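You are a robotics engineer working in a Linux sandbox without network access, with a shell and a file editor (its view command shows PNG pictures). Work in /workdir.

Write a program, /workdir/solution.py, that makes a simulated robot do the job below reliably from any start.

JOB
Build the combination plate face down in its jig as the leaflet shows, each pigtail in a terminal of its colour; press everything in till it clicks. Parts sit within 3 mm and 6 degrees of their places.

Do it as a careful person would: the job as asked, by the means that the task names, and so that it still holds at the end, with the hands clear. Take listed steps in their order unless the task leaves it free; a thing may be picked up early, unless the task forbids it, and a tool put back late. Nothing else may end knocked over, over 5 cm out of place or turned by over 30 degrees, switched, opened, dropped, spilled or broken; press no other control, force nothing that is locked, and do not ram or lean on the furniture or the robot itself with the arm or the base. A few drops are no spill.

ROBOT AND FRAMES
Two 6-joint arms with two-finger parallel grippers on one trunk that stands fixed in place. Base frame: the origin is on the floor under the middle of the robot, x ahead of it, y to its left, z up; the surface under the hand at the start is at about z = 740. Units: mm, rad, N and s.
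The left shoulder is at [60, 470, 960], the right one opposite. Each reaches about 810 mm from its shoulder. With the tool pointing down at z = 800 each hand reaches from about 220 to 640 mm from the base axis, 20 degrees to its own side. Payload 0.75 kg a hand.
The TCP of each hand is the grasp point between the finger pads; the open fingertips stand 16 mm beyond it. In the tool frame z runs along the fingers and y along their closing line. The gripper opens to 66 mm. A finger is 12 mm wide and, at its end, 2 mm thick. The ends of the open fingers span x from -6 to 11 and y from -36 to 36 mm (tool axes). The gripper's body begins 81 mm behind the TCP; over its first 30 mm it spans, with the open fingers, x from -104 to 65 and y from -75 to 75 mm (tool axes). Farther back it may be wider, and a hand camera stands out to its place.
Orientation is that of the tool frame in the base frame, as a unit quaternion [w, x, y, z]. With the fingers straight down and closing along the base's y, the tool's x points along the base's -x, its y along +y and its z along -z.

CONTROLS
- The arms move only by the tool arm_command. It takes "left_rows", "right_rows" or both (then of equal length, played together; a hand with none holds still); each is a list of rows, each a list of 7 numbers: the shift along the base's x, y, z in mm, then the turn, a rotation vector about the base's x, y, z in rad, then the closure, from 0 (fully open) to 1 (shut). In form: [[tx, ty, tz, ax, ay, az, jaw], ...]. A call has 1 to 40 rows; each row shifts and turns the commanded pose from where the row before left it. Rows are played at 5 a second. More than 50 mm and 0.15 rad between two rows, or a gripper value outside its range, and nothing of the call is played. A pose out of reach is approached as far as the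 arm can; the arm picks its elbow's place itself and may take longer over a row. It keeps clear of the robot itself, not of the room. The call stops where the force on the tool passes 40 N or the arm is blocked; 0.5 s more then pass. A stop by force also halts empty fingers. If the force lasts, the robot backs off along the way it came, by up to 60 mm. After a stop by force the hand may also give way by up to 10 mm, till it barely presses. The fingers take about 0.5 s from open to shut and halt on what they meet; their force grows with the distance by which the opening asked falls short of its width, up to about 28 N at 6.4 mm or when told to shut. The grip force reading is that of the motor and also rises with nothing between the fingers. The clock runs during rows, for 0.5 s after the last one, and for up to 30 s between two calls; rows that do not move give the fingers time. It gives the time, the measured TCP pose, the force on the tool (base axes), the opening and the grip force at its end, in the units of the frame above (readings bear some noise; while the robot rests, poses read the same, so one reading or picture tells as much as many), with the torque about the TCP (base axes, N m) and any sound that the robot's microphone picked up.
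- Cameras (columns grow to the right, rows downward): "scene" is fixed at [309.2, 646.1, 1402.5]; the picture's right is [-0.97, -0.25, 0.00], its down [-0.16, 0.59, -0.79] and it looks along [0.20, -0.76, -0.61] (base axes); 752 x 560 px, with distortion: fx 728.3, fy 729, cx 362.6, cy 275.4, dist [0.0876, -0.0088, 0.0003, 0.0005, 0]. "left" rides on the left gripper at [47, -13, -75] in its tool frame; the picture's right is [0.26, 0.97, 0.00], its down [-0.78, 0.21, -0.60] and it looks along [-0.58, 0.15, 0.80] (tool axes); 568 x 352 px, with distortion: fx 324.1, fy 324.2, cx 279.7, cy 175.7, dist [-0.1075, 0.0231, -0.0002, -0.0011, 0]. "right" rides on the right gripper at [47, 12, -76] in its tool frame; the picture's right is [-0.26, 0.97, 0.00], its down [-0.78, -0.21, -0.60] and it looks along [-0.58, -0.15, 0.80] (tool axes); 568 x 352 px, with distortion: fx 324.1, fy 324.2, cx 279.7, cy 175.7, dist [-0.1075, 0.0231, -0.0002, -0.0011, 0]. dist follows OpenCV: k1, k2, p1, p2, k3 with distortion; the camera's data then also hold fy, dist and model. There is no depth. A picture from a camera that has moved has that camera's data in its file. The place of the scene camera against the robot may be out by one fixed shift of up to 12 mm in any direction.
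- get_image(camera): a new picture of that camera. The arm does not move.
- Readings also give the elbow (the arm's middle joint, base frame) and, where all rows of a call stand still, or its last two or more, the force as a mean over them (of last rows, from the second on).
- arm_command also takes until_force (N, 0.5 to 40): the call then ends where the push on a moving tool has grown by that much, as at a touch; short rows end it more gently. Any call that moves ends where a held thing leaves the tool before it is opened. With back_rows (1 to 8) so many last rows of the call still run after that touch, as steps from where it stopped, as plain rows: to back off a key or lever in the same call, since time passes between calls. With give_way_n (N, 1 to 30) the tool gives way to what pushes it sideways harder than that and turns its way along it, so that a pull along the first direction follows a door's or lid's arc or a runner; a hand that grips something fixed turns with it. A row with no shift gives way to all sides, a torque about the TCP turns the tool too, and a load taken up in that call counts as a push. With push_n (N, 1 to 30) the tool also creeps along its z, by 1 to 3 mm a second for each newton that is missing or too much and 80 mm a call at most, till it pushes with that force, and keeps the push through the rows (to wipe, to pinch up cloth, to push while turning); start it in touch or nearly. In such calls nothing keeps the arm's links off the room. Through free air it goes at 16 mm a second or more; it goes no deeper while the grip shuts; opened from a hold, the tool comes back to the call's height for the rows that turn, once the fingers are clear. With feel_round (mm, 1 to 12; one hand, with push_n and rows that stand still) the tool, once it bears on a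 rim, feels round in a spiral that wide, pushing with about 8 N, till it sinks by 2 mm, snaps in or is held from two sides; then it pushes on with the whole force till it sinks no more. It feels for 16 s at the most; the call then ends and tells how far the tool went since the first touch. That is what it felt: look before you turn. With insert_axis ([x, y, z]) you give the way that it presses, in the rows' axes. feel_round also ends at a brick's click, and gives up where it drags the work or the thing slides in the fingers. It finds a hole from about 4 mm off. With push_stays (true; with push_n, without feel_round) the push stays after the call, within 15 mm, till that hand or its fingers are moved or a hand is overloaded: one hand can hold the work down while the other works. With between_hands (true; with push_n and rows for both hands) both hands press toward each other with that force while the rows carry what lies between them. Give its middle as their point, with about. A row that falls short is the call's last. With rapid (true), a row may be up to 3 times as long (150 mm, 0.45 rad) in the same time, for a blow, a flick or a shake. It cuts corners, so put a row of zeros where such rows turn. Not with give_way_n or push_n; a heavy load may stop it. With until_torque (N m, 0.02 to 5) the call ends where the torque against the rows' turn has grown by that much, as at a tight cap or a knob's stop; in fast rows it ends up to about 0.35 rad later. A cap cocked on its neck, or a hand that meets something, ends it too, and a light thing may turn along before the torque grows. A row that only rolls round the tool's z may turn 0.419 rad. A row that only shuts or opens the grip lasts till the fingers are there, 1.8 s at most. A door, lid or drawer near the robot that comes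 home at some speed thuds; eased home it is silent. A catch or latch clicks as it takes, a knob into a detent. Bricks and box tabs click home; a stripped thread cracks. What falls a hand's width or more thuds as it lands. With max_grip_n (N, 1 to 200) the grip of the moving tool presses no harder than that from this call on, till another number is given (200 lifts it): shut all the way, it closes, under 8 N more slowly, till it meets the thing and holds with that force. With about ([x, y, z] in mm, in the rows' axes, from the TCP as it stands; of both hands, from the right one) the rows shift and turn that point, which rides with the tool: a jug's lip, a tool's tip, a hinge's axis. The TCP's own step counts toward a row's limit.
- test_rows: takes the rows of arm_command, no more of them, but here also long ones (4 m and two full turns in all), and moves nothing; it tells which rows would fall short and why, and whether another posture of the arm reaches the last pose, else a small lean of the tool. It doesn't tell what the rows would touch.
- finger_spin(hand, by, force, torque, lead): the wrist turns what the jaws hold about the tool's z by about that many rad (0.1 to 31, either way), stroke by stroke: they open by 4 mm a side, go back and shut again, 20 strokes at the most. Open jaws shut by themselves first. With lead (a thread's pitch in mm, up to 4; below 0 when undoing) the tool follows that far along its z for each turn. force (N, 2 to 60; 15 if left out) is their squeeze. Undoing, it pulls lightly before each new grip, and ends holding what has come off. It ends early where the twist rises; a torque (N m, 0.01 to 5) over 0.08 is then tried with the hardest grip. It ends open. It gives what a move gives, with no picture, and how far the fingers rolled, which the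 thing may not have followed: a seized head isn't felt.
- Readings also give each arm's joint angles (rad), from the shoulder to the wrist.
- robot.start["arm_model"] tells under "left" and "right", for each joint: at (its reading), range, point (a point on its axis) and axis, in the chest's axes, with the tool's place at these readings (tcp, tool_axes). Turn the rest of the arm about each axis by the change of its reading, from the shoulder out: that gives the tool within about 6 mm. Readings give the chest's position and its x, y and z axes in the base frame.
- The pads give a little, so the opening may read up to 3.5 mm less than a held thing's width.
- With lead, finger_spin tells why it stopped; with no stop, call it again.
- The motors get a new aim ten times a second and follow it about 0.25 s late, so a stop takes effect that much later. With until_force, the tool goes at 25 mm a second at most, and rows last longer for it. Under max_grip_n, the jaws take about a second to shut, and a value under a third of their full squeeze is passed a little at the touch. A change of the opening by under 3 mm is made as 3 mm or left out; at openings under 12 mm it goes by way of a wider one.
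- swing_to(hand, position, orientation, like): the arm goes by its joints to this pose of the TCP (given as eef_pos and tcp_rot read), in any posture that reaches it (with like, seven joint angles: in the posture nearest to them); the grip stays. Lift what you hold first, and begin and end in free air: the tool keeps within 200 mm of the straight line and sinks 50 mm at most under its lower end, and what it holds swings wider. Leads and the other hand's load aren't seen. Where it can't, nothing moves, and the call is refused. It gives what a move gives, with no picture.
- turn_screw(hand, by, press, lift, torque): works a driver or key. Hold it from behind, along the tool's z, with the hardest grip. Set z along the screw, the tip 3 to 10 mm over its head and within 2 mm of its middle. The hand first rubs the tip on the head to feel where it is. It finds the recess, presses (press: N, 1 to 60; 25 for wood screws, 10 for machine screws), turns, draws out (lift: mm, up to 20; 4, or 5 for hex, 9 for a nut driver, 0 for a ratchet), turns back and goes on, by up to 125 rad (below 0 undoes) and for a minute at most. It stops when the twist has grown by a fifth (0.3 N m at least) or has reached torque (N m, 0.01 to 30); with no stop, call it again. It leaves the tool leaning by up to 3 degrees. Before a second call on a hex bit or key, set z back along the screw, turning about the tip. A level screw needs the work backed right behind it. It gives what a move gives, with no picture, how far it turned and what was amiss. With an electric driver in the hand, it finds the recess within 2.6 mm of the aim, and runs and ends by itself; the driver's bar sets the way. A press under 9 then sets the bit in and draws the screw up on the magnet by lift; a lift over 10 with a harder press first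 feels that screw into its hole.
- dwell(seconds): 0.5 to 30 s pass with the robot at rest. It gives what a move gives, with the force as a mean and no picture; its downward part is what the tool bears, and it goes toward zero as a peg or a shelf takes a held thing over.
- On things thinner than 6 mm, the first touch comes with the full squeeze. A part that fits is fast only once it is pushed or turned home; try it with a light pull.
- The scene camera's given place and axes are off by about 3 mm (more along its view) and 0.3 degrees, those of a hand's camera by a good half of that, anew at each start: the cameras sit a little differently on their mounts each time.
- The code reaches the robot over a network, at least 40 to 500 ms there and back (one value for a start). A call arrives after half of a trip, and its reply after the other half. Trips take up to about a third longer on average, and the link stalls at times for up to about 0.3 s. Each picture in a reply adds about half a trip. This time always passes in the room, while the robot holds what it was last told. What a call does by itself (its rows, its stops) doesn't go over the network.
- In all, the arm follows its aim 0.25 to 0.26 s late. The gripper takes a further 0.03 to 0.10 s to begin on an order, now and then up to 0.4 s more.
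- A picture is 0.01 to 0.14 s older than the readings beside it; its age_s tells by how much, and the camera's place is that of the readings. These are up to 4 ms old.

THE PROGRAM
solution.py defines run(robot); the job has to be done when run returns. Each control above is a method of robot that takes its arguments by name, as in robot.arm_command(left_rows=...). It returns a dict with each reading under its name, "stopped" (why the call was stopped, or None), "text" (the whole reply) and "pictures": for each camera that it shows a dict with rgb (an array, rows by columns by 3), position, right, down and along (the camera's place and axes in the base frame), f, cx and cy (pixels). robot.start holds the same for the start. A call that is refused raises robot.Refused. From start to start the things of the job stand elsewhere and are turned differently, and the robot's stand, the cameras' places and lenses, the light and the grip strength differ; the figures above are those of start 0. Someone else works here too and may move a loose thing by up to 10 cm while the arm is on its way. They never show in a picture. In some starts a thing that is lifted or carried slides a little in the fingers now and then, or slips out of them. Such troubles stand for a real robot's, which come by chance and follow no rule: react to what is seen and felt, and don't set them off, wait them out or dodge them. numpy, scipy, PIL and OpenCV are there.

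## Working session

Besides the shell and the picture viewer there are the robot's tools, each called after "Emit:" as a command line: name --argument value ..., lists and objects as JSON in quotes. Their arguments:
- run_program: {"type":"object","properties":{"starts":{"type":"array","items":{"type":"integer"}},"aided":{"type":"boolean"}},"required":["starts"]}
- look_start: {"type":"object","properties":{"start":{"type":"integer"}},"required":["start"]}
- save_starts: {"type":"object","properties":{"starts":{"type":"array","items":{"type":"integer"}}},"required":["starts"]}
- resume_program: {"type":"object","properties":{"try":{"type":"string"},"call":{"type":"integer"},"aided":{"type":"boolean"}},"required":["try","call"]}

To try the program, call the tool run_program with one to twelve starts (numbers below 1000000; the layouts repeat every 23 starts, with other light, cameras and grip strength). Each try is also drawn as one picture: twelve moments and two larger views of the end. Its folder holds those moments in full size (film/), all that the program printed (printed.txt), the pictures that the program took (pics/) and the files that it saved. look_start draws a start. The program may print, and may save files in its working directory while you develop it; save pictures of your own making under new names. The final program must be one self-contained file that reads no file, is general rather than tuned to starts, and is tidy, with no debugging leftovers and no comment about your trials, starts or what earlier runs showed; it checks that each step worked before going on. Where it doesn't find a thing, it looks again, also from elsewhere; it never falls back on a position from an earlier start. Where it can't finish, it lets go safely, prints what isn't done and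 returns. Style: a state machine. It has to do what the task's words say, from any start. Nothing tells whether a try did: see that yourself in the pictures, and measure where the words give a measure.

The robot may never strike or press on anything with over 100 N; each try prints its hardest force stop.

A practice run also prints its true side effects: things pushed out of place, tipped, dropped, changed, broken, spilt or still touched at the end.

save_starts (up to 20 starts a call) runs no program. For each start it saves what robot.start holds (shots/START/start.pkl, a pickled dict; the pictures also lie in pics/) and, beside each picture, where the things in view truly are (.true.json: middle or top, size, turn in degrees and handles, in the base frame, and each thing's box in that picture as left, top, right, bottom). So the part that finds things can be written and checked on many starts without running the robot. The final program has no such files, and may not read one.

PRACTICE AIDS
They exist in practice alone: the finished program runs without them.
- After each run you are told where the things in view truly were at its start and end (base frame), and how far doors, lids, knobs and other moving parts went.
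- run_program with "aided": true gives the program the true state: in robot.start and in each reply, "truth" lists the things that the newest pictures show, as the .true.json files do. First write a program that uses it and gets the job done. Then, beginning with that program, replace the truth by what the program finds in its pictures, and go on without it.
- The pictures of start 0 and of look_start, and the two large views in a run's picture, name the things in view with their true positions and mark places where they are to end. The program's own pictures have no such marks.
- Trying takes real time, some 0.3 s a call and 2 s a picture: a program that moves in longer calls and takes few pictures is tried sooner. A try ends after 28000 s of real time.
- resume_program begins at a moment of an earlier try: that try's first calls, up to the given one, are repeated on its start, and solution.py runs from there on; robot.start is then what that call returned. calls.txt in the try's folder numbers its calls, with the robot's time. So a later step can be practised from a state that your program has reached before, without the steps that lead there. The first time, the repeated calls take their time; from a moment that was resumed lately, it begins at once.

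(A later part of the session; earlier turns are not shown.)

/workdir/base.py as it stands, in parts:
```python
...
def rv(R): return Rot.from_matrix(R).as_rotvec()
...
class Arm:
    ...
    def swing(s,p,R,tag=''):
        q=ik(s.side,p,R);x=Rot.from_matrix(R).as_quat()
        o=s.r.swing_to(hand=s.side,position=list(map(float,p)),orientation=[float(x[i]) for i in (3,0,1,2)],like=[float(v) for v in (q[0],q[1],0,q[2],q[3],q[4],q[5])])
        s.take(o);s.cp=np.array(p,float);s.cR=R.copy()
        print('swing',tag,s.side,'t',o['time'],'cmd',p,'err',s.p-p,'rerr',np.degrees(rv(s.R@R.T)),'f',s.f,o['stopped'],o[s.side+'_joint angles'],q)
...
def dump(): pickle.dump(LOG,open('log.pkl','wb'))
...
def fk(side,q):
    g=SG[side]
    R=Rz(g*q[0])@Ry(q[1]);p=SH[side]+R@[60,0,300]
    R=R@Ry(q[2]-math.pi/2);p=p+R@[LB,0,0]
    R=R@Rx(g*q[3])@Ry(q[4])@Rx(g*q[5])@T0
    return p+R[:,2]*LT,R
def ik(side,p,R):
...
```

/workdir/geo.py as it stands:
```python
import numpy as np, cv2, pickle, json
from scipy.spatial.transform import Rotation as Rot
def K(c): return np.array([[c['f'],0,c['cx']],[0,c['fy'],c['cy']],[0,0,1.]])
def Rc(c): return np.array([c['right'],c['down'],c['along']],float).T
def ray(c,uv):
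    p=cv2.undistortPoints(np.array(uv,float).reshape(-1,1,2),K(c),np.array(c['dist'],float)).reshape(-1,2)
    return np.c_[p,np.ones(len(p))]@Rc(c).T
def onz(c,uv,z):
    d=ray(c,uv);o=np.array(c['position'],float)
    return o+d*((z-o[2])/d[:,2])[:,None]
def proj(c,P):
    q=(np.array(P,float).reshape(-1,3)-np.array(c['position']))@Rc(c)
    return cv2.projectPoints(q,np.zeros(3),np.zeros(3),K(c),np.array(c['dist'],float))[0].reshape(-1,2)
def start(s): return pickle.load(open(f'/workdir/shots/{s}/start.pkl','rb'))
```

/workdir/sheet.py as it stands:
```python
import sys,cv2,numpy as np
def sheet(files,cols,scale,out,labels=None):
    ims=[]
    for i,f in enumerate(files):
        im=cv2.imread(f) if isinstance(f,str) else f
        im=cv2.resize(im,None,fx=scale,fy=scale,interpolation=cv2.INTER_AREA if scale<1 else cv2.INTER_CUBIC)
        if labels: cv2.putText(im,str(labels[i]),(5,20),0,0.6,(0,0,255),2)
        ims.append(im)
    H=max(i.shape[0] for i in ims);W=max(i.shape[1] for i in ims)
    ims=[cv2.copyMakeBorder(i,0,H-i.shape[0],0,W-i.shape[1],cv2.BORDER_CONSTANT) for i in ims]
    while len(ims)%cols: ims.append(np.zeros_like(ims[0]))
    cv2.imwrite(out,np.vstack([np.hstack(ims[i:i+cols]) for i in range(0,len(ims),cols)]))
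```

View /workdir/v/a.png

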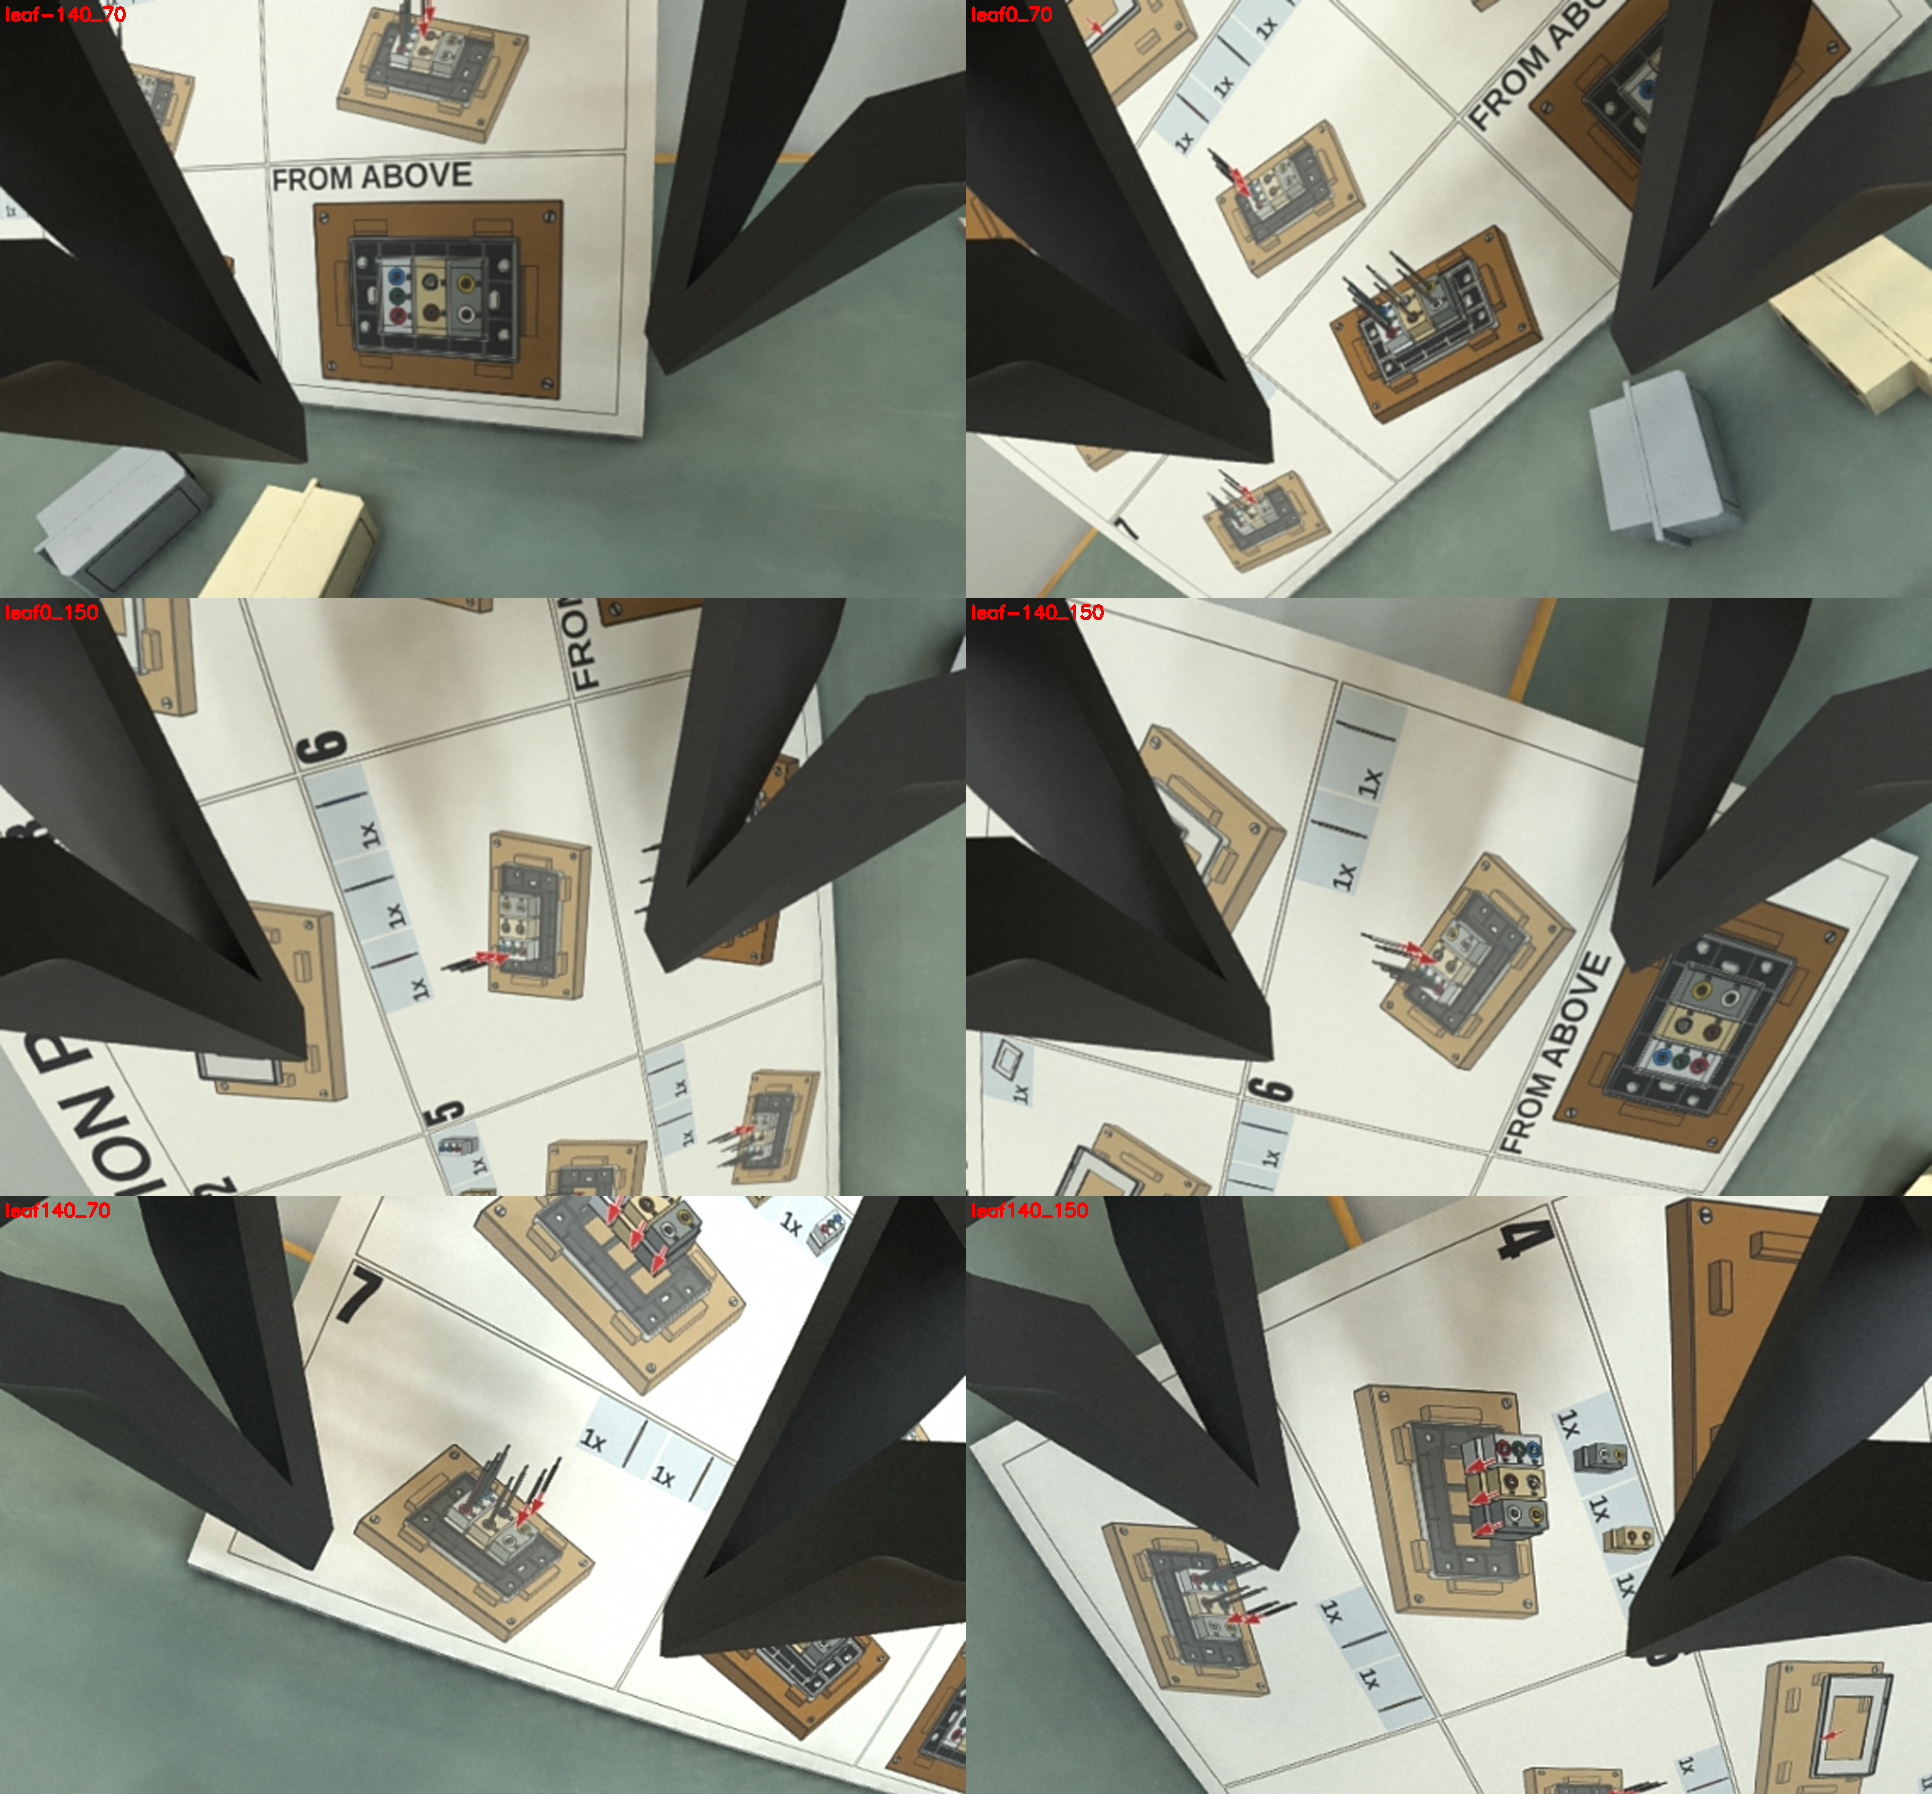

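View /workdir/v/b.png

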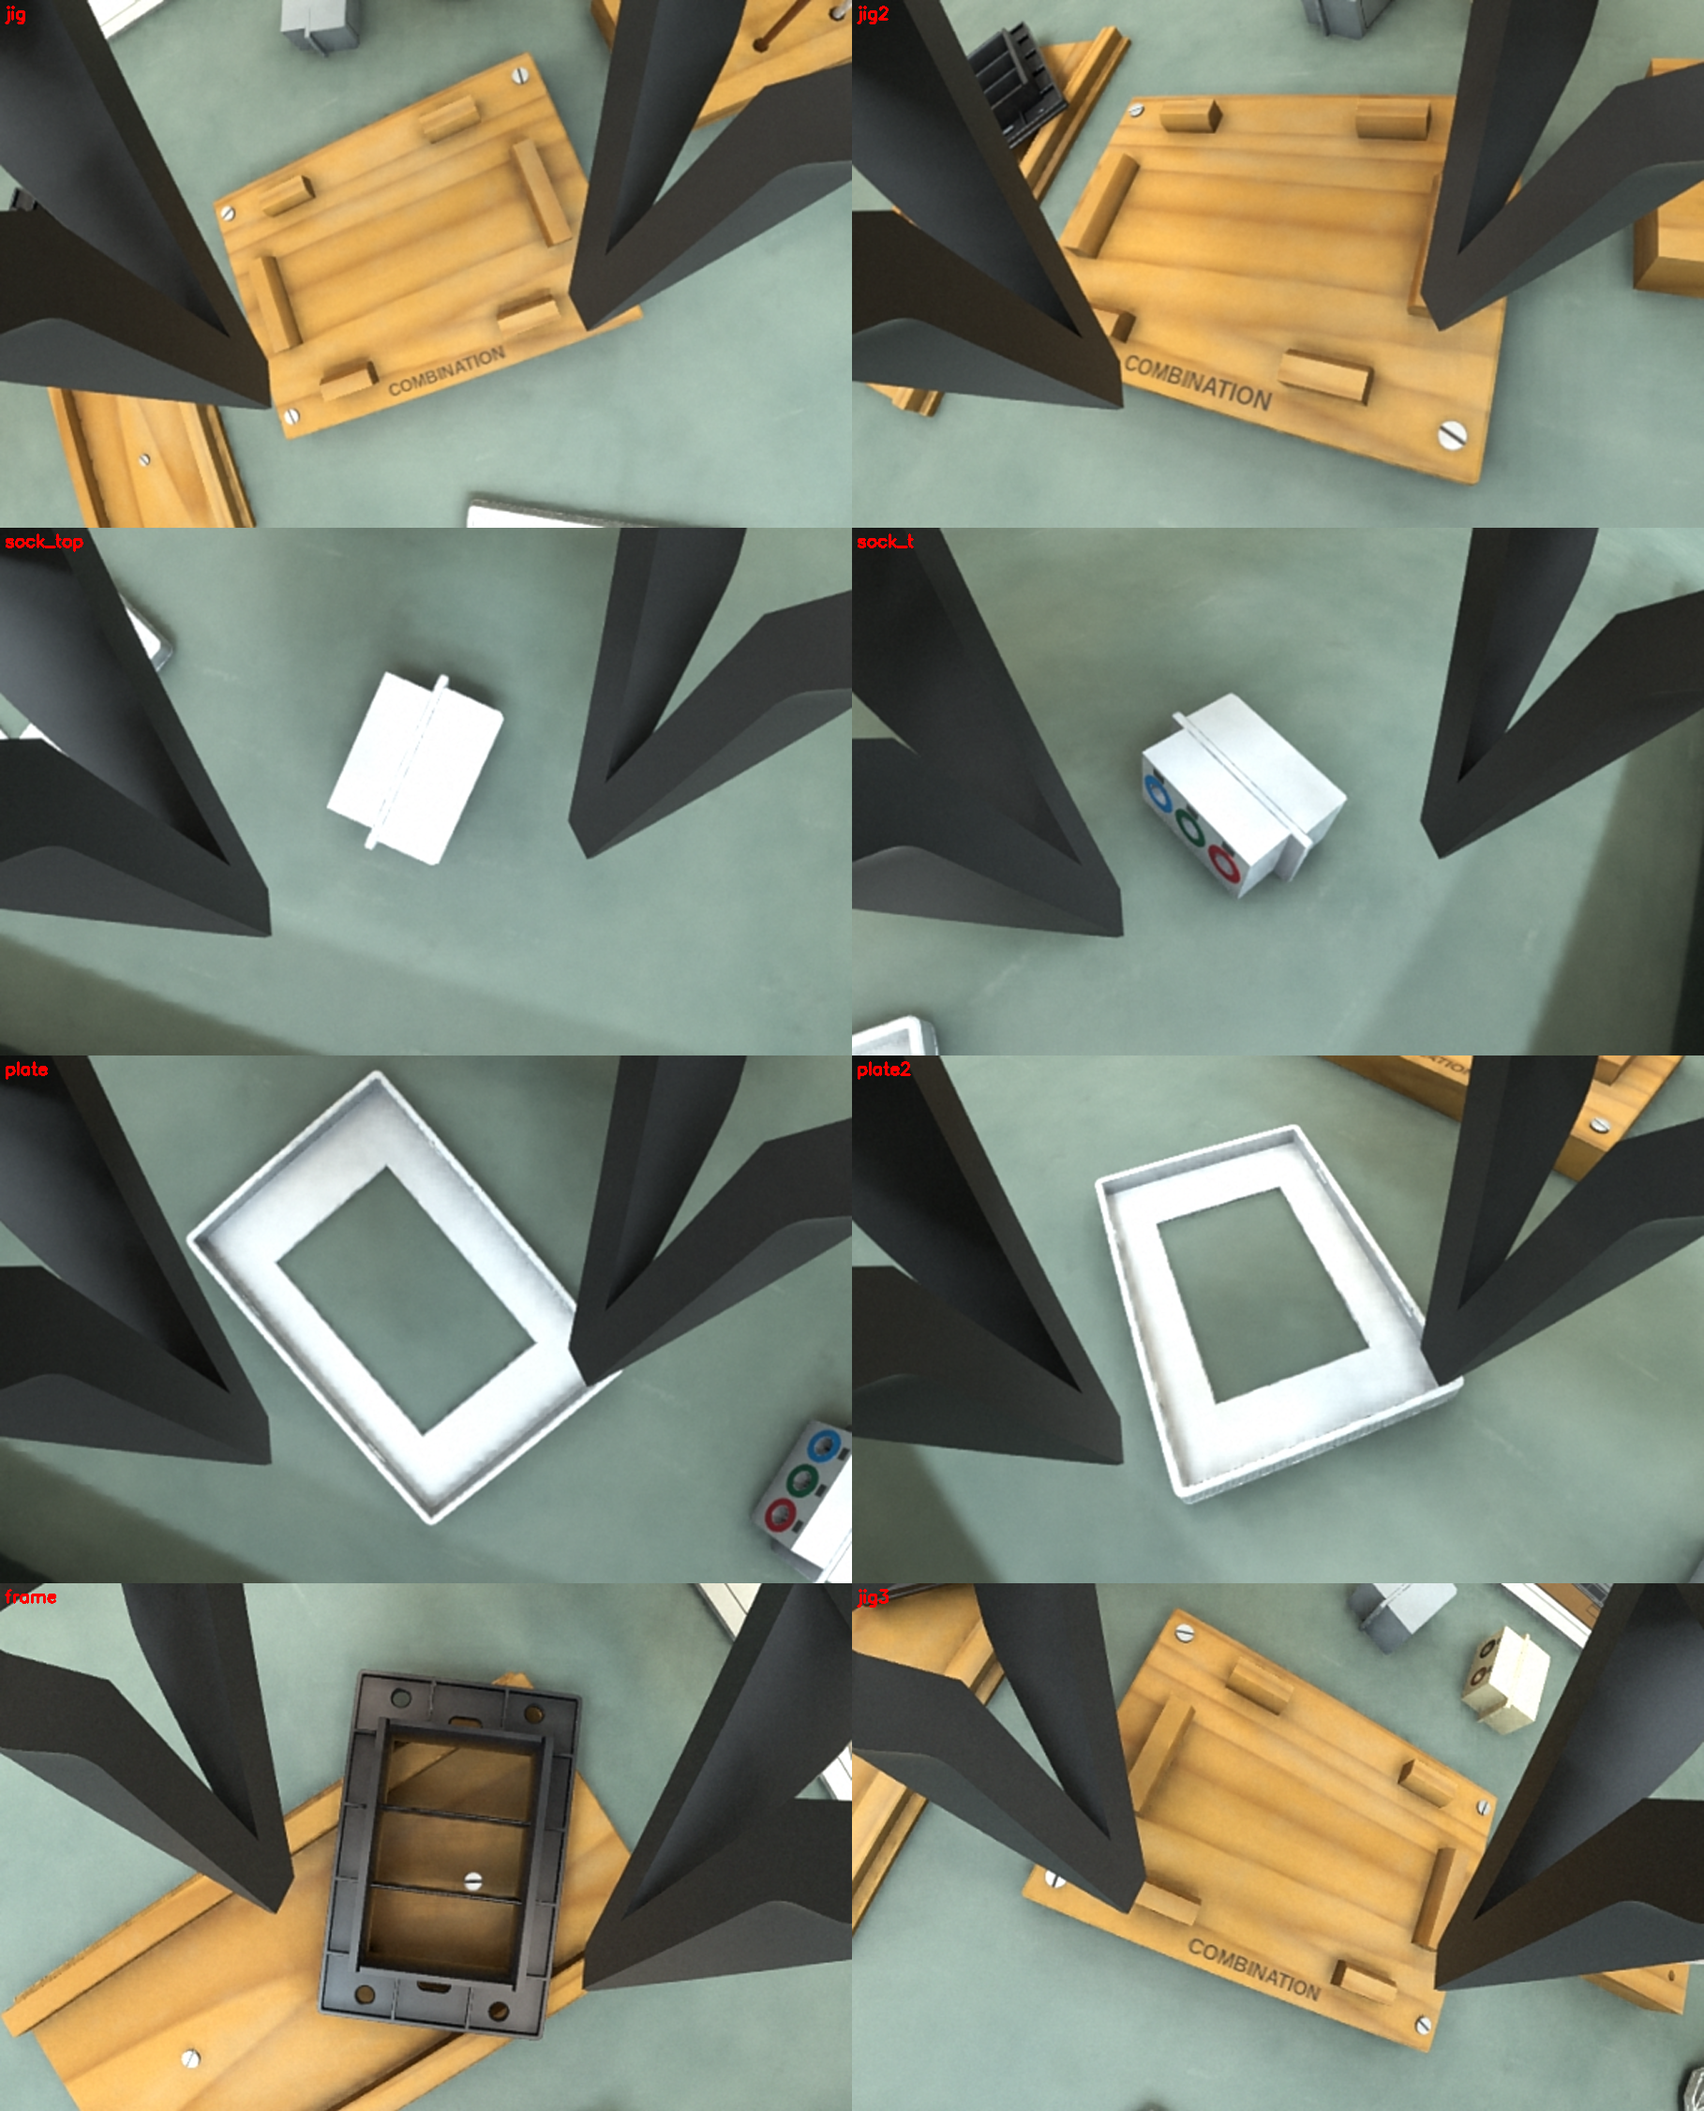

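```bash
cd /workdir
cat > exp.py <<'E'
def run(robot):
    rng=np.random.default_rng(1)
    A={'left':Arm(robot,'left'),'right':Arm(robot,'right')}
    data=[]
    def rec(tag,qc,o): data.append((tag,{s:qc[s].copy() for s in qc},{k:v for k,v in o.items() if k not in('pictures','truth','text')}))
    for base in ([0.25,0.75,0.9,0.1,1.1,0.3],[0.5,0.95,0.6,0.4,0.9,-0.5],[0.3,0.1,1.7,-0.3,1.2,0.8],[0.5,0.5,1.4,0.6,0.7,2.2]):
        qc={s:np.array(base) for s in A}
        for s,a in A.items(): a.swing(*fk(s,qc[s]))
        def move(dq,tag,n=1,hold=0):
            rows={s:[] for s in A}
            for s in A:
                for i in range(n):
                    p0,R0=fk(s,qc[s]);qc[s]=qc[s]+dq/n;p1,R1=fk(s,qc[s])
                    rows[s].append([float(v) for v in list(p1-p0)+list(rv(R1@R0.T))+[0]])
                rows[s]+=[[0.]*7]*hold
            o=robot.arm_command(left_rows=rows['left'],right_rows=rows['right'])
            if o['stopped'] or 'out of reach' in o['text']: print(o['text'])
            rec(tag,qc,o)
        sg=np.array([1,-1,1,1,1,1.])
        for k in range(2):
            move(sg*0.09,'big',3);rec('dwell',qc,robot.dwell(seconds=1));rec('dwell',qc,robot.dwell(seconds=3))
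            for i in range(9): move(-sg*0.01,'small',1,2)
            sg=-sg
        for i in range(6):
            dq=rng.uniform(0.05,0.1,6)*rng.choice([-1,1],6)
            dq=np.where(abs(qc['left']+dq-base)>0.12,-dq,dq)
            move(dq,'rand',4,3)
    pickle.dump(data,open('log.pkl','wb'))
E
cat base.py exp.py > solution.py; python3 -c "
from base import *
for b in ([0.25,0.75,0.9,0.1,1.1,0.3],[0.5,0.95,0.6,0.4,0.9,-0.5],[0.3,0.1,1.7,-0.3,1.2,0.8],[0.5,0.5,1.4,0.6,0.7,2.2]): print(fk('right',b)[0],fk('right',b)[1][:,2])"
```

```text
[ 659.95 -298.47  931.18] [ 0.35  0.18 -0.92]
[650.34 -78.08 950.47] [ 0.41  0.57 -0.71]
[ 469.73 -400.83  994.74] [ 0.23 -0.22 -0.95]
[ 543.46 -123.11  947.67] [ 0.31  0.58 -0.75]
```

```bash
cd /workdir; sed -i 's/\[0.5,0.95,0.6,0.4,0.9,-0.5\]/[0.2,0.95,0.7,0.3,1.1,-0.5]/; s/\[0.5,0.5,1.4,0.6,0.7,2.2\]/[0.25,0.5,1.4,0.6,0.7,2.2]/' exp.py; cat base.py exp.py > solution.py
```

```text
(no output)
```

Emit:
run_program --starts '[1,2,5]'

```text
start 1: the program ran to its end; ended at 219 s after 128 calls; force stops 0; side effects: none; picture: runs/006_start1/film.png
truly, at the start (base frame, mm): white face plate middle [375.0, -47.0, 744.0], turned 73.0 degrees; black module frame middle [533.0, 211.0, 760.0], turned 37.0 degrees; white socket module middle [653.0, -69.0, 751.0], turned 132.0 degrees; cream switch module middle [491.0, -237.0, 751.0], turned 121.0 degrees; grey bell push module middle [657.0, -263.0, 751.0], turned -56.0 degrees; blue pigtail middle [598.0, -168.0, 788.0], turned -90.0 degrees; green pigtail middle [599.0, -200.0, 788.0], turned -90.0 degrees; red pigtail middle [561.0, -167.0, 788.0], turned -90.0 degrees; black pigtail middle [598.0, -232.0, 788.0], turned -90.0 degrees;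 brown pigtail middle [561.0, -199.0, 788.0], turned -90.0 degrees; yellow pigtail middle [597.0, -264.0, 788.0], turned -90.0 degrees; white pigtail middle [562.0, -232.0, 788.0], turned -90.0 degrees; third blue terminal lever middle [493.0, -364.0, 776.0], turned to 60.0 degrees (shut 0.0, open 60.0); third orange terminal lever middle [510.0, -356.0, 776.0], turned to 60.0 degrees (shut 0.0, open 60.0); second blue terminal lever middle [501.0, -382.0, 776.0], turned to 60.0 degrees (shut 0.0, open 60.0); second orange terminal lever middle [519.0, -374.0, 776.0], turned to 60.0 degrees (shut 0.0, open 60.0)
truly, at the end (base frame, mm): white face plate middle [375.0, -47.0, 744.0], turned 73.0 degrees; black module frame middle [533.0, 211.0, 760.0], turned 37.0 degrees; white socket module middle [653.0, -69.0, 751.0], turned 132.0 degrees; cream switch module middle [491.0, -237.0, 751.0], turned 121.0 degrees; grey bell push module middle [657.0, -263.0, 751.0], turned -56.0 degrees; blue pigtail middle [598.0, -168.0, 788.0], turned -90.0 degrees; green pigtail middle [599.0, -200.0, 788.0], turned -90.0 degrees; red pigtail middle [561.0, -167.0, 788.0], turned -90.0 degrees; black pigtail middle [598.0, -232.0, 788.0], turned -90.0 degrees; brown pigtail middle [561.0, -199.0, 788.0], turned -90.0 degrees; yellow pigtail middle [597.0, -264.0, 788.0], turned -90.0 degrees; white pigtail middle [562.0, -232.0, 788.0], turned -90.0 degrees; third orange terminal lever middle [510.0, -356.0, 776.0], turned to 60.0 degrees (shut 0.0, open 60.0); second orange terminal lever middle [519.0, -374.0, 776.0], turned to 60.0 degrees (shut 0.0, open 60.0); third blue terminal lever middle [493.0, -364.0, 776.0], turned to 60.0 degrees (shut 0.0, open 60.0); first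 orange terminal lever middle [527.0, -392.0, 776.0], turned to 60.0 degrees (shut 0.0, open 60.0)
truly, parts that move: third blue terminal lever turns from 0 (shut) to 60 (open) degrees: 60 at the start, 60 to 60 on the way, 60 at the end; third orange terminal lever turns from 0 (shut) to 60 (open) degrees: 60 at the start, 60 to 60 on the way, 60 at the end; second blue terminal lever turns from 0 (shut) to 60 (open) degrees: 60 at the start, 60 to 60 on the way, 60 at the end; second orange terminal lever turns from 0 (shut) to 60 (open) degrees: 60 at the start, 60 to 60 on the way, 60 at the end; first orange terminal lever turns from 0 (shut) to 60 (open) degrees: 60 at the start, 60 to 60 on the way, 60 at the end; first blue terminal lever turns from 0 (shut) to 60 (open) degrees: 60 at the start, 60 to 60 on the way, 60 at the end
swing  left t 1.7 cmd [659.95 298.47 931.18] err [-2.35 -0.27 -6.38] rerr [0.53 1.08 0.1 ] f [-1.1  0.6  2.5] None [0.253, 0.763, 0.0, 0.894, 0.094, 1.115, 0.305] [0.25 0.75 0.9  0.1  1.1  0.3 ]
swing  right t 3.6 cmd [ 659.95 -298.47  931.18] err [ -4.85  -0.73 -10.28] rerr [-0.42  1.75  0.11] f [-10.6  -2.8  -0.7] None [0.251, 0.761, 0.0, 0.908, 0.098, 1.114, 0.3] [0.25 0.75 0.9  0.1  1.1  0.3 ]
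swing  left t 56.2 cmd [691.33 288.36 885.3 ] err [ -3.93  -0.26 -10.8 ] rerr [0.6  1.16 0.28] f [-15.1   2.9  -0.3] None [0.204, 0.958, 0.0, 0.714, 0.291, 1.098, -0.49] [ 0.2   0.95  0.7   0.3   1.1  -0.5 ]
swing  right t 57.8 cmd [ 691.33 -288.36  885.3 ] err [ -3.73   0.06 -10.2 ] rerr [-0.68  1.24 -0.06] f [-12.9  -2.    0.1] None [0.204, 0.96, 0.0, 0.709, 0.29, 1.103, -0.492] [ 0.2   0.95  0.7   0.3   1.1  -0.5 ]
swing  left t 110.7 cmd [469.73 400.83 994.74] err [  2.57  -0.53 -14.14] rerr [ 0.14  1.6  -0.09] f [ 7.8 -2.4  0.6] None [0.297, 0.136, 0.0, 1.696, -0.293, 1.194, 0.794] [ 0.3  0.1  1.7 -0.3  1.2  0.8]
swing  right t 112.8 cmd [ 469.73 -400.83  994.74] err [  2.07   0.73 -14.74] rerr [-0.28  1.99  0.05] f [ 7.4  1.1 -0.5] None [0.297, 0.14, 0.0, 1.693, -0.291, 1.199, 0.794] [ 0.3  0.1  1.7 -0.3  1.2  0.8]
swing  left t 165.6 cmd [614.25 253.5  947.67] err [-5.95 -0.3  -9.77] rerr [ 1.05  1.13 -0.82] f [-7.7  2.3 -0.1] None [0.255, 0.506, 0.0, 1.414, 0.586, 0.707, 2.196] [0.25 0.5  1.4  0.6  0.7  2.2 ]
swing  right t 167.6 cmd [ 614.25 -253.5   947.67] err [-5.25 -0.8  -9.27] rerr [-0.92  1.4   0.5 ] f [-8.  -1.9 -0.5] None [0.253, 0.506, 0.0, 1.412, 0.586, 0.709, 2.203] [0.25 0.5  1.4  0.6  0.7  2.2 ]

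start 2: the program ran to its end; ended at 247 s after 128 calls; force stops 0; side effects: none; picture: runs/006_start2/film.png
truly, at the start (base frame, mm): white face plate middle [343.0, 12.0, 744.0], turned 82.0 degrees; black module frame middle [545.0, 78.0, 760.0], turned -39.0 degrees; white socket module middle [426.0, -121.0, 751.0], turned -149.0 degrees; cream switch module middle [658.0, -197.0, 751.0], turned -46.0 degrees; grey bell push module middle [437.0, -270.0, 751.0], turned 99.0 degrees; blue pigtail middle [598.0, -218.0, 788.0], turned -90.0 degrees; green pigtail middle [599.0, -250.0, 788.0], turned -90.0 degrees; red pigtail middle [561.0, -217.0, 788.0], turned -90.0 degrees; black pigtail middle [598.0, -282.0, 788.0], turned -90.0 degrees; brown pigtail middle [561.0, -249.0, 788.0], turned -90.0 degrees; yellow pigtail middle [597.0, -314.0, 788.0], turned -90.0 degrees; white pigtail middle [562.0, -282.0, 788.0], turned -90.0 degrees; third blue terminal lever middle [493.0, -414.0, 776.0], turned to 60.0 degrees (shut 0.0, open 60.0); third orange terminal lever middle [510.0, -406.0, 776.0], turned to 60.0 degrees (shut 0.0, open 60.0); second blue terminal lever middle [501.0, -432.0, 776.0], turned to 60.0 degrees (shut 0.0, open 60.0); second orange terminal lever middle [519.0, -424.0, 776.0], turned to 60.0 degrees (shut 0.0, open 60.0)
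truly, at the end (base frame, mm): white face plate middle [343.0, 12.0, 744.0], turned 82.0 degrees; black module frame middle [545.0, 78.0, 760.0], turned -39.0 degrees; white socket module middle [426.0, -121.0, 751.0], turned -149.0 degrees; cream switch module middle [658.0, -197.0, 751.0], turned -46.0 degrees; grey bell push module middle [437.0, -270.0, 751.0], turned 99.0 degrees; blue pigtail middle [598.0, -218.0, 788.0], turned -90.0 degrees; green pigtail middle [599.0, -250.0, 788.0], turned -90.0 degrees; red pigtail middle [561.0, -217.0, 788.0], turned -90.0 degrees; black pigtail middle [598.0, -282.0, 788.0], turned -90.0 degrees; brown pigtail middle [561.0, -249.0, 788.0], turned -90.0 degrees; yellow pigtail middle [597.0, -314.0, 788.0], turned -90.0 degrees; white pigtail middle [562.0, -282.0, 788.0], turned -90.0 degrees; combination plate leaflet middle [825.0, -161.0, 873.0], turned -92.0 degrees; third orange terminal lever middle [510.0, -406.0, 776.0], turned to 60.0 degrees (shut 0.0, open 60.0); second orange terminal lever middle [519.0, -424.0, 776.0], turned to 60.0 degrees (shut 0.0, open 60.0); third blue terminal lever middle [493.0, -414.0, 776.0], turned to 60.0 degrees (shut 0.0, open 60.0)
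truly, parts that move: third blue terminal lever turns from 0 (shut) to 60 (open) degrees: 60 at the start, 60 to 60 on the way, 60 at the end; third orange terminal lever turns from 0 (shut) to 60 (open) degrees: 60 at the start, 60 to 60 on the way, 60 at the end; second blue terminal lever turns from 0 (shut) to 60 (open) degrees: 60 at the start, 60 to 60 on the way, 60 at the end; second orange terminal lever turns from 0 (shut) to 60 (open) degrees: 60 at the start, 60 to 60 on the way, 60 at the end; first orange terminal lever turns from 0 (shut) to 60 (open) degrees: 60 at the start, 60 to 60 on the way, 60 at the end; first blue terminal lever turns from 0 (shut) to 60 (open) degrees: 60 at the start, 60 to 60 on the way, 60 at the end
swing  left t 1.8 cmd [659.95 298.47 931.18] err [-4.65  0.13 -9.78] rerr [ 0.2   1.5  -0.12] f [-10.4   2.6   0.3] None [0.251, 0.757, 0.0, 0.911, 0.103, 1.108, 0.298] [0.25 0.75 0.9  0.1  1.1  0.3 ]
swing  right t 3.9 cmd [ 659.95 -298.47  931.18] err [-4.75 -0.63 -9.78] rerr [-0.76  1.88  0.06] f [-13.6  -3.1  -0.2] None [0.253, 0.763, 0.0, 0.901, 0.094, 1.122, 0.305] [0.25 0.75 0.9  0.1  1.1  0.3 ]
swing  left t 63.2 cmd [691.33 288.36 885.3 ] err [ -3.53  -0.46 -10.2 ] rerr [0.58 1.27 0.03] f [-15.3   2.   -0.6] None [0.204, 0.962, 0.0, 0.705, 0.291, 1.105, -0.494] [ 0.2   0.95  0.7   0.3   1.1  -0.5 ]
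swing  right t 64.9 cmd [ 691.33 -288.36  885.3 ] err [ -3.53  -0.24 -10.  ] rerr [-0.2   1.28 -0.08] f [-17.6  -3.3  -1. ] None [0.201, 0.96, 0.0, 0.709, 0.298, 1.103, -0.497] [ 0.2   0.95  0.7   0.3   1.1  -0.5 ]
swing  left t 125.3 cmd [469.73 400.83 994.74] err [  2.47   0.07 -14.74] rerr [0.14 1.93 0.29] f [ 8.2 -1.7 -0.9] None [0.295, 0.14, 0.0, 1.693, -0.291, 1.201, 0.796] [ 0.3  0.1  1.7 -0.3  1.2  0.8]
swing  right t 127.6 cmd [ 469.73 -400.83  994.74] err [  2.97   0.83 -14.94] rerr [-0.39  2.14  0.14] f [ 9.   2.9 -0.8] None [0.297, 0.145, 0.0, 1.688, -0.293, 1.203, 0.792] [ 0.3  0.1  1.7 -0.3  1.2  0.8]
swing  left t 187.5 cmd [614.25 253.5  947.67] err [-5.75 -0.4  -9.57] rerr [ 0.58  1.23 -0.86] f [-8.1  2.1  0.4] None [0.251, 0.506, 0.0, 1.414, 0.6, 0.709, 2.187] [0.25 0.5  1.4  0.6  0.7  2.2 ]
swing  right t 189.7 cmd [ 614.25 -253.5   947.67] err [-5.55 -0.4  -9.37] rerr [-0.97  1.05  0.71] f [-10.4  -1.7   0.2] None [0.253, 0.504, 0.0, 1.415, 0.593, 0.705, 2.19] [0.25 0.5  1.4  0.6  0.7  2.2 ]

start 5: the program ran to its end; ended at 196 s after 128 calls; force stops 0; side effects: none; picture: runs/006_start5/film.png
truly, at the start (base frame, mm): white face plate middle [342.0, 27.0, 744.0], turned 35.0 degrees; black module frame middle [589.0, 249.0, 755.0], turned -94.0 degrees; white socket module middle [649.0, -211.0, 751.0], turned -51.0 degrees; cream switch module middle [382.0, -145.0, 751.0], turned -99.0 degrees; grey bell push module middle [650.0, -64.0, 751.0], turned -47.0 degrees; blue pigtail middle [598.0, -168.0, 788.0], turned -90.0 degrees; green pigtail middle [599.0, -200.0, 788.0], turned -90.0 degrees; red pigtail middle [561.0, -167.0, 788.0], turned -90.0 degrees; black pigtail middle [598.0, -232.0, 788.0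], turned -90.0 degrees; brown pigtail middle [561.0, -199.0, 788.0], turned -90.0 degrees; yellow pigtail middle [597.0, -264.0, 788.0], turned -90.0 degrees; white pigtail middle [562.0, -232.0, 788.0], turned -90.0 degrees; third blue terminal lever middle [493.0, -364.0, 776.0], turned to 60.0 degrees (shut 0.0, open 60.0); second blue terminal lever middle [501.0, -382.0, 776.0], turned to 60.0 degrees (shut 0.0, open 60.0); third orange terminal lever middle [510.0, -356.0, 776.0], turned to 60.0 degrees (shut 0.0, open 60.0); second orange terminal lever middle [519.0, -374.0, 776.0], turned to 60.0 degrees (shut 0.0, open 60.0)
truly, at the end (base frame, mm): white face plate middle [342.0, 27.0, 744.0], turned 35.0 degrees; black module frame middle [589.0, 249.0, 755.0], turned -94.0 degrees; white socket module middle [649.0, -211.0, 751.0], turned -51.0 degrees; cream switch module middle [382.0, -145.0, 751.0], turned -99.0 degrees; grey bell push module middle [650.0, -64.0, 751.0], turned -47.0 degrees; blue pigtail middle [598.0, -168.0, 788.0], turned -90.0 degrees; green pigtail middle [599.0, -200.0, 788.0], turned -90.0 degrees; red pigtail middle [561.0, -167.0, 788.0], turned -90.0 degrees; black pigtail middle [598.0, -232.0, 788.0], turned -90.0 degrees; brown pigtail middle [561.0, -199.0, 788.0], turned -90.0 degrees; yellow pigtail middle [597.0, -264.0, 788.0], turned -90.0 degrees; white pigtail middle [562.0, -232.0, 788.0], turned -90.0 degrees; third orange terminal lever middle [510.0, -356.0, 776.0], turned to 60.0 degrees (shut 0.0, open 60.0); lever-terminal switch middle [510.0, -378.0, 754.0], turned -65.0 degrees; combination plate leaflet middle [844.0, -14.0, 873.0], turned -93.0 degrees; triple switch leaflet middle [800.0, -570.0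, 873.0], turned -90.0 degrees
truly, parts that move: third blue terminal lever turns from 0 (shut) to 60 (open) degrees: 60 at the start, 60 to 60 on the way, 60 at the end; second blue terminal lever turns from 0 (shut) to 60 (open) degrees: 60 at the start, 60 to 60 on the way, 60 at the end; third orange terminal lever turns from 0 (shut) to 60 (open) degrees: 60 at the start, 60 to 60 on the way, 60 at the end; second orange terminal lever turns from 0 (shut) to 60 (open) degrees: 60 at the start, 60 to 60 on the way, 60 at the end; first orange terminal lever turns from 0 (shut) to 60 (open) degrees: 60 at the start, 60 to 60 on the way, 60 at the end; first blue terminal lever turns from 0 (shut) to 60 (open) degrees: 60 at the start, 60 to 60 on the way, 60 at the end
swing  left t 1.6 cmd [659.95 298.47 931.18] err [-2.45 -0.37 -4.78] rerr [0.31 0.82 0.08] f [-3.2  0.9  1.8] None [0.253, 0.756, 0.0, 0.901, 0.096, 1.108, 0.305] [0.25 0.75 0.9  0.1  1.1  0.3 ]
swing  right t 3.4 cmd [ 659.95 -298.47  931.18] err [-4.95  0.47 -9.98] rerr [-0.7   1.51  0.27] f [-12.1  -3.5  -0.9] None [0.255, 0.757, 0.0, 0.911, 0.094, 1.11, 0.302] [0.25 0.75 0.9  0.1  1.1  0.3 ]
swing  left t 50.5 cmd [691.33 288.36 885.3 ] err [ -4.43  -0.26 -10.2 ] rerr [0.32 1.01 0.26] f [-15.9   2.4  -0.7] None [0.204, 0.951, 0.0, 0.726, 0.295, 1.091, -0.496] [ 0.2   0.95  0.7   0.3   1.1  -0.5 ]
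swing  right t 51.9 cmd [ 691.33 -288.36  885.3 ] err [-3.83  0.46 -9.7 ] rerr [-0.56  1.13  0.09] f [-13.1  -3.2   0.5] None [0.204, 0.956, 0.0, 0.714, 0.293, 1.1, -0.497] [ 0.2   0.95  0.7   0.3   1.1  -0.5 ]
swing  left t 99.6 cmd [469.73 400.83 994.74] err [  2.27   0.07 -15.44] rerr [ 0.1   1.85 -0.21] f [ 7.7 -1.7  0.9] None [0.295, 0.14, 0.0, 1.696, -0.291, 1.196, 0.791] [ 0.3  0.1  1.7 -0.3  1.2  0.8]
swing  right t 101.4 cmd [ 469.73 -400.83  994.74] err [  2.27   0.23 -15.34] rerr [-0.43  1.92  0.16] f [ 8.1  1.2 -0.3] None [0.297, 0.14, 0.0, 1.696, -0.297, 1.197, 0.794] [ 0.3  0.1  1.7 -0.3  1.2  0.8]
swing  left t 148.8 cmd [614.25 253.5  947.67] err [-5.65 -0.1  -9.27] rerr [ 0.91  1.08 -0.84] f [-9.9  2.1 -0.5] None [0.253, 0.504, 0.0, 1.414, 0.595, 0.707, 2.19] [0.25 0.5  1.4  0.6  0.7  2.2 ]
swing  right t 150.6 cmd [ 614.25 -253.5   947.67] err [-5.65  0.1  -9.37] rerr [-0.81  1.12  0.88] f [-8.3 -1.5  0.1] None [0.253, 0.506, 0.0, 1.414, 0.593, 0.707, 2.19] [0.25 0.5  1.4  0.6  0.7  2.2 ]
```

```bash
ls /workdir/runs
```

```text
002_start1
004_start0
005_start0
006_start1
006_start2
006_start5
```

```bash
cd /workdir; python3 -c "
from base import *
np.set_printoptions(precision=1)
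d=pickle.load(open('runs/006_start1/log.pkl','rb'))
for t,qc,o in d[30:60]:
    s='right';q=np.array(o[s+'_joint angles'])[[0,1,3,4,5,6]]
    p,R=fk(s,qc[s])
    print(t,o['time'],'%s'%((q-qc[s])*1000),np.array(o[s+'_eef_pos'])-p,o[s+'_wrist_force'],o[s+'_wrist_torque'])
"; python3 -c "import matplotlib" 
```

```text
big 59.1 [ -2.  53.   1. -10.  -7.  -4.] [ -1.5  -3.5 -33.5] [14.9, 4.6, -1.6] [-0.03, -0.22, -0.1]
dwell 60.9 [-2. 53.  1. -6. -5. -4.] [ -2.1  -2.7 -33.1] [14.2, 4.2, -2.1] [0.01, -0.19, -0.04]
dwell 64.6 [-2. 53.  1. -6. -5. -4.] [ -2.1  -2.7 -33.1] [13.9, 4.7, -1.9] [-0.04, -0.23, -0.1]
small 66.0 [ 3. 43.  7. -3.  9.  1.] [ -6.7  -0.2 -30. ] [-3.7, -0.8, -2.5] [0.05, 0.1, 0.01]
small 67.3 [ 1. 33. 10.  2.  8.  2.] [ -6.4  -0.2 -24.8] [-5.8, -0.8, -1.9] [0.01, 0.21, 0.04]
small 68.7 [ 4. 25.  1.  0. 15.  2.] [ -5.4   0.8 -15.9] [-10.1, -2.3, -0.5] [-0.02, 0.22, 0.05]
small 70.1 [ 1. 15.  2. -3.  4. -2.] [ -2.7   0.1 -10.4] [3.2, 0.2, 1.8] [-0.09, 0.14, 0.07]
small 71.5 [ 3. 15.  0.  0. 14.  6.] [ -3.8   0.9 -10.5] [-13.9, -3.7, -0.9] [0.06, 0.01, -0.01]
small 72.8 [ 2. 15. -4.  0. 17.  4.] [-4.2  1.  -9.2] [-13.5, -4.0, -1.3] [0.05, -0.02, -0.01]
small 74.2 [ 2. 14. -1. -2. 13.  7.] [-3.7  0.7 -9.4] [-11.9, -2.6, -0.4] [0.01, 0.14, 0.01]
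small 75.5 [ 3. 16. -1. -1. 14.  3.] [ -4.3   0.9 -10.5] [-13.8, -4.0, -0.2] [0.07, 0.1, 0.04]
small 76.9 [ 4. 15. -2. -3. 17.  8.] [-4.3  1.4 -9.8] [-13.9, -3.0, -0.2] [0.04, 0.15, 0.06]
big 78.2 [ 2.  9. 13.  3.  8.  2.] [ -5.3   1.1 -10.9] [-14.7, -1.5, 0.1] [0.07, 0.24, 0.05]
dwell 80.0 [ 2. 11.  8. -2.  9.  2.] [ -4.4   0.1 -11. ] [-15.0, -0.5, 0.7] [0.05, 0.21, 0.01]
dwell 83.7 [ 2. 11.  8. -2.  9.  2.] [ -4.4   0.1 -11. ] [-16.0, -1.1, 1.4] [0.02, 0.21, 0.07]
small 85.0 [  0.  21.  -4. -11.   3.   1.] [ -1.6  -2.1 -12.7] [4.2, -0.1, 2.0] [-0.06, 0.03, 0.02]
small 86.4 [ -1.  31.   9. -10.  -9.   1.] [ -3.3  -2.7 -22.9] [9.0, 0.9, -0.7] [-0.05, -0.12, 0.02]
small 87.8 [ -2.  39.  14.  -4. -12.  -9.] [ -4.4  -3.2 -30.7] [13.8, 1.3, -1.3] [-0.03, -0.19, -0.01]
small 89.1 [-2. 49.  4. -2. -5. -3.] [ -5.   -2.6 -34.1] [13.2, 2.6, -2.6] [-0.05, -0.23, -0.01]
small 90.4 [-3. 54.  7. -5. -9. -3.] [ -4.7  -3.6 -37.1] [16.8, 2.0, -3.0] [0.0, -0.2, -0.02]
small 91.8 [-1. 55.  4. -8. -5. -2.] [ -5.3  -2.9 -37.1] [14.8, 3.3, -2.8] [-0.02, -0.2, -0.08]
small 93.1 [-2. 58.  1. -4. -5. -2.] [ -4.3  -3.2 -37.6] [17.1, 2.9, -3.7] [-0.03, -0.18, -0.05]
small 94.5 [-2. 59. -2. -7. -1. -1.] [ -4.9  -3.  -38.1] [13.1, 2.6, -3.5] [-0.07, -0.21, -0.05]
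small 95.8 [-1. 62. -9. -7.  1.  3.] [ -4.1  -2.9 -37.9] [13.5, 2.7, -1.9] [-0.02, -0.21, -0.08]
rand 98.0 [-2.6 60.1 -8.8  1.1  3.2  0.4] [ -3.7  -2.5 -33.4] [15.9, 4.1, -2.9] [0.11, -0.19, -0.04]
rand 100.1 [ 2.4 10.3  8.3 -3.7  7.1  3.7] [-4.7 -0.1 -9.8] [-13.8, -2.8, 0.7] [-0.03, 0.03, 0.01]
rand 102.3 [-1.3  9.2 11.8 -7.9  8.8 -1.3] [ -4.7  -3.7 -11.5] [-13.4, -4.8, 1.2] [-0.12, 0.16, 0.13]
rand 104.4 [ 2.  55.6 10.4  2.6 -1.3  2. ] [ -5.7   0.7 -41.1] [7.9, 1.6, -3.0] [0.06, -0.04, -0.02]
rand 106.6 [-0.6 51.5  6.6 -3.6 -4.4  0. ] [ -2.6  -2.5 -36. ] [17.5, 5.2, -0.1] [-0.07, -0.04, 0.03]
rand 108.7 [ 3.7  9.8 -2.  -6.   3.2  2.5] [-1.9  0.8 -5.6] [-1.5, -0.2, 3.0] [-0.09, 0.08, 0.06]Traceback (most recent call last):
  File "<string>", line 1, in <module>
    import matplotlib
ModuleNotFoundError: No module named 'matplotlib'
```

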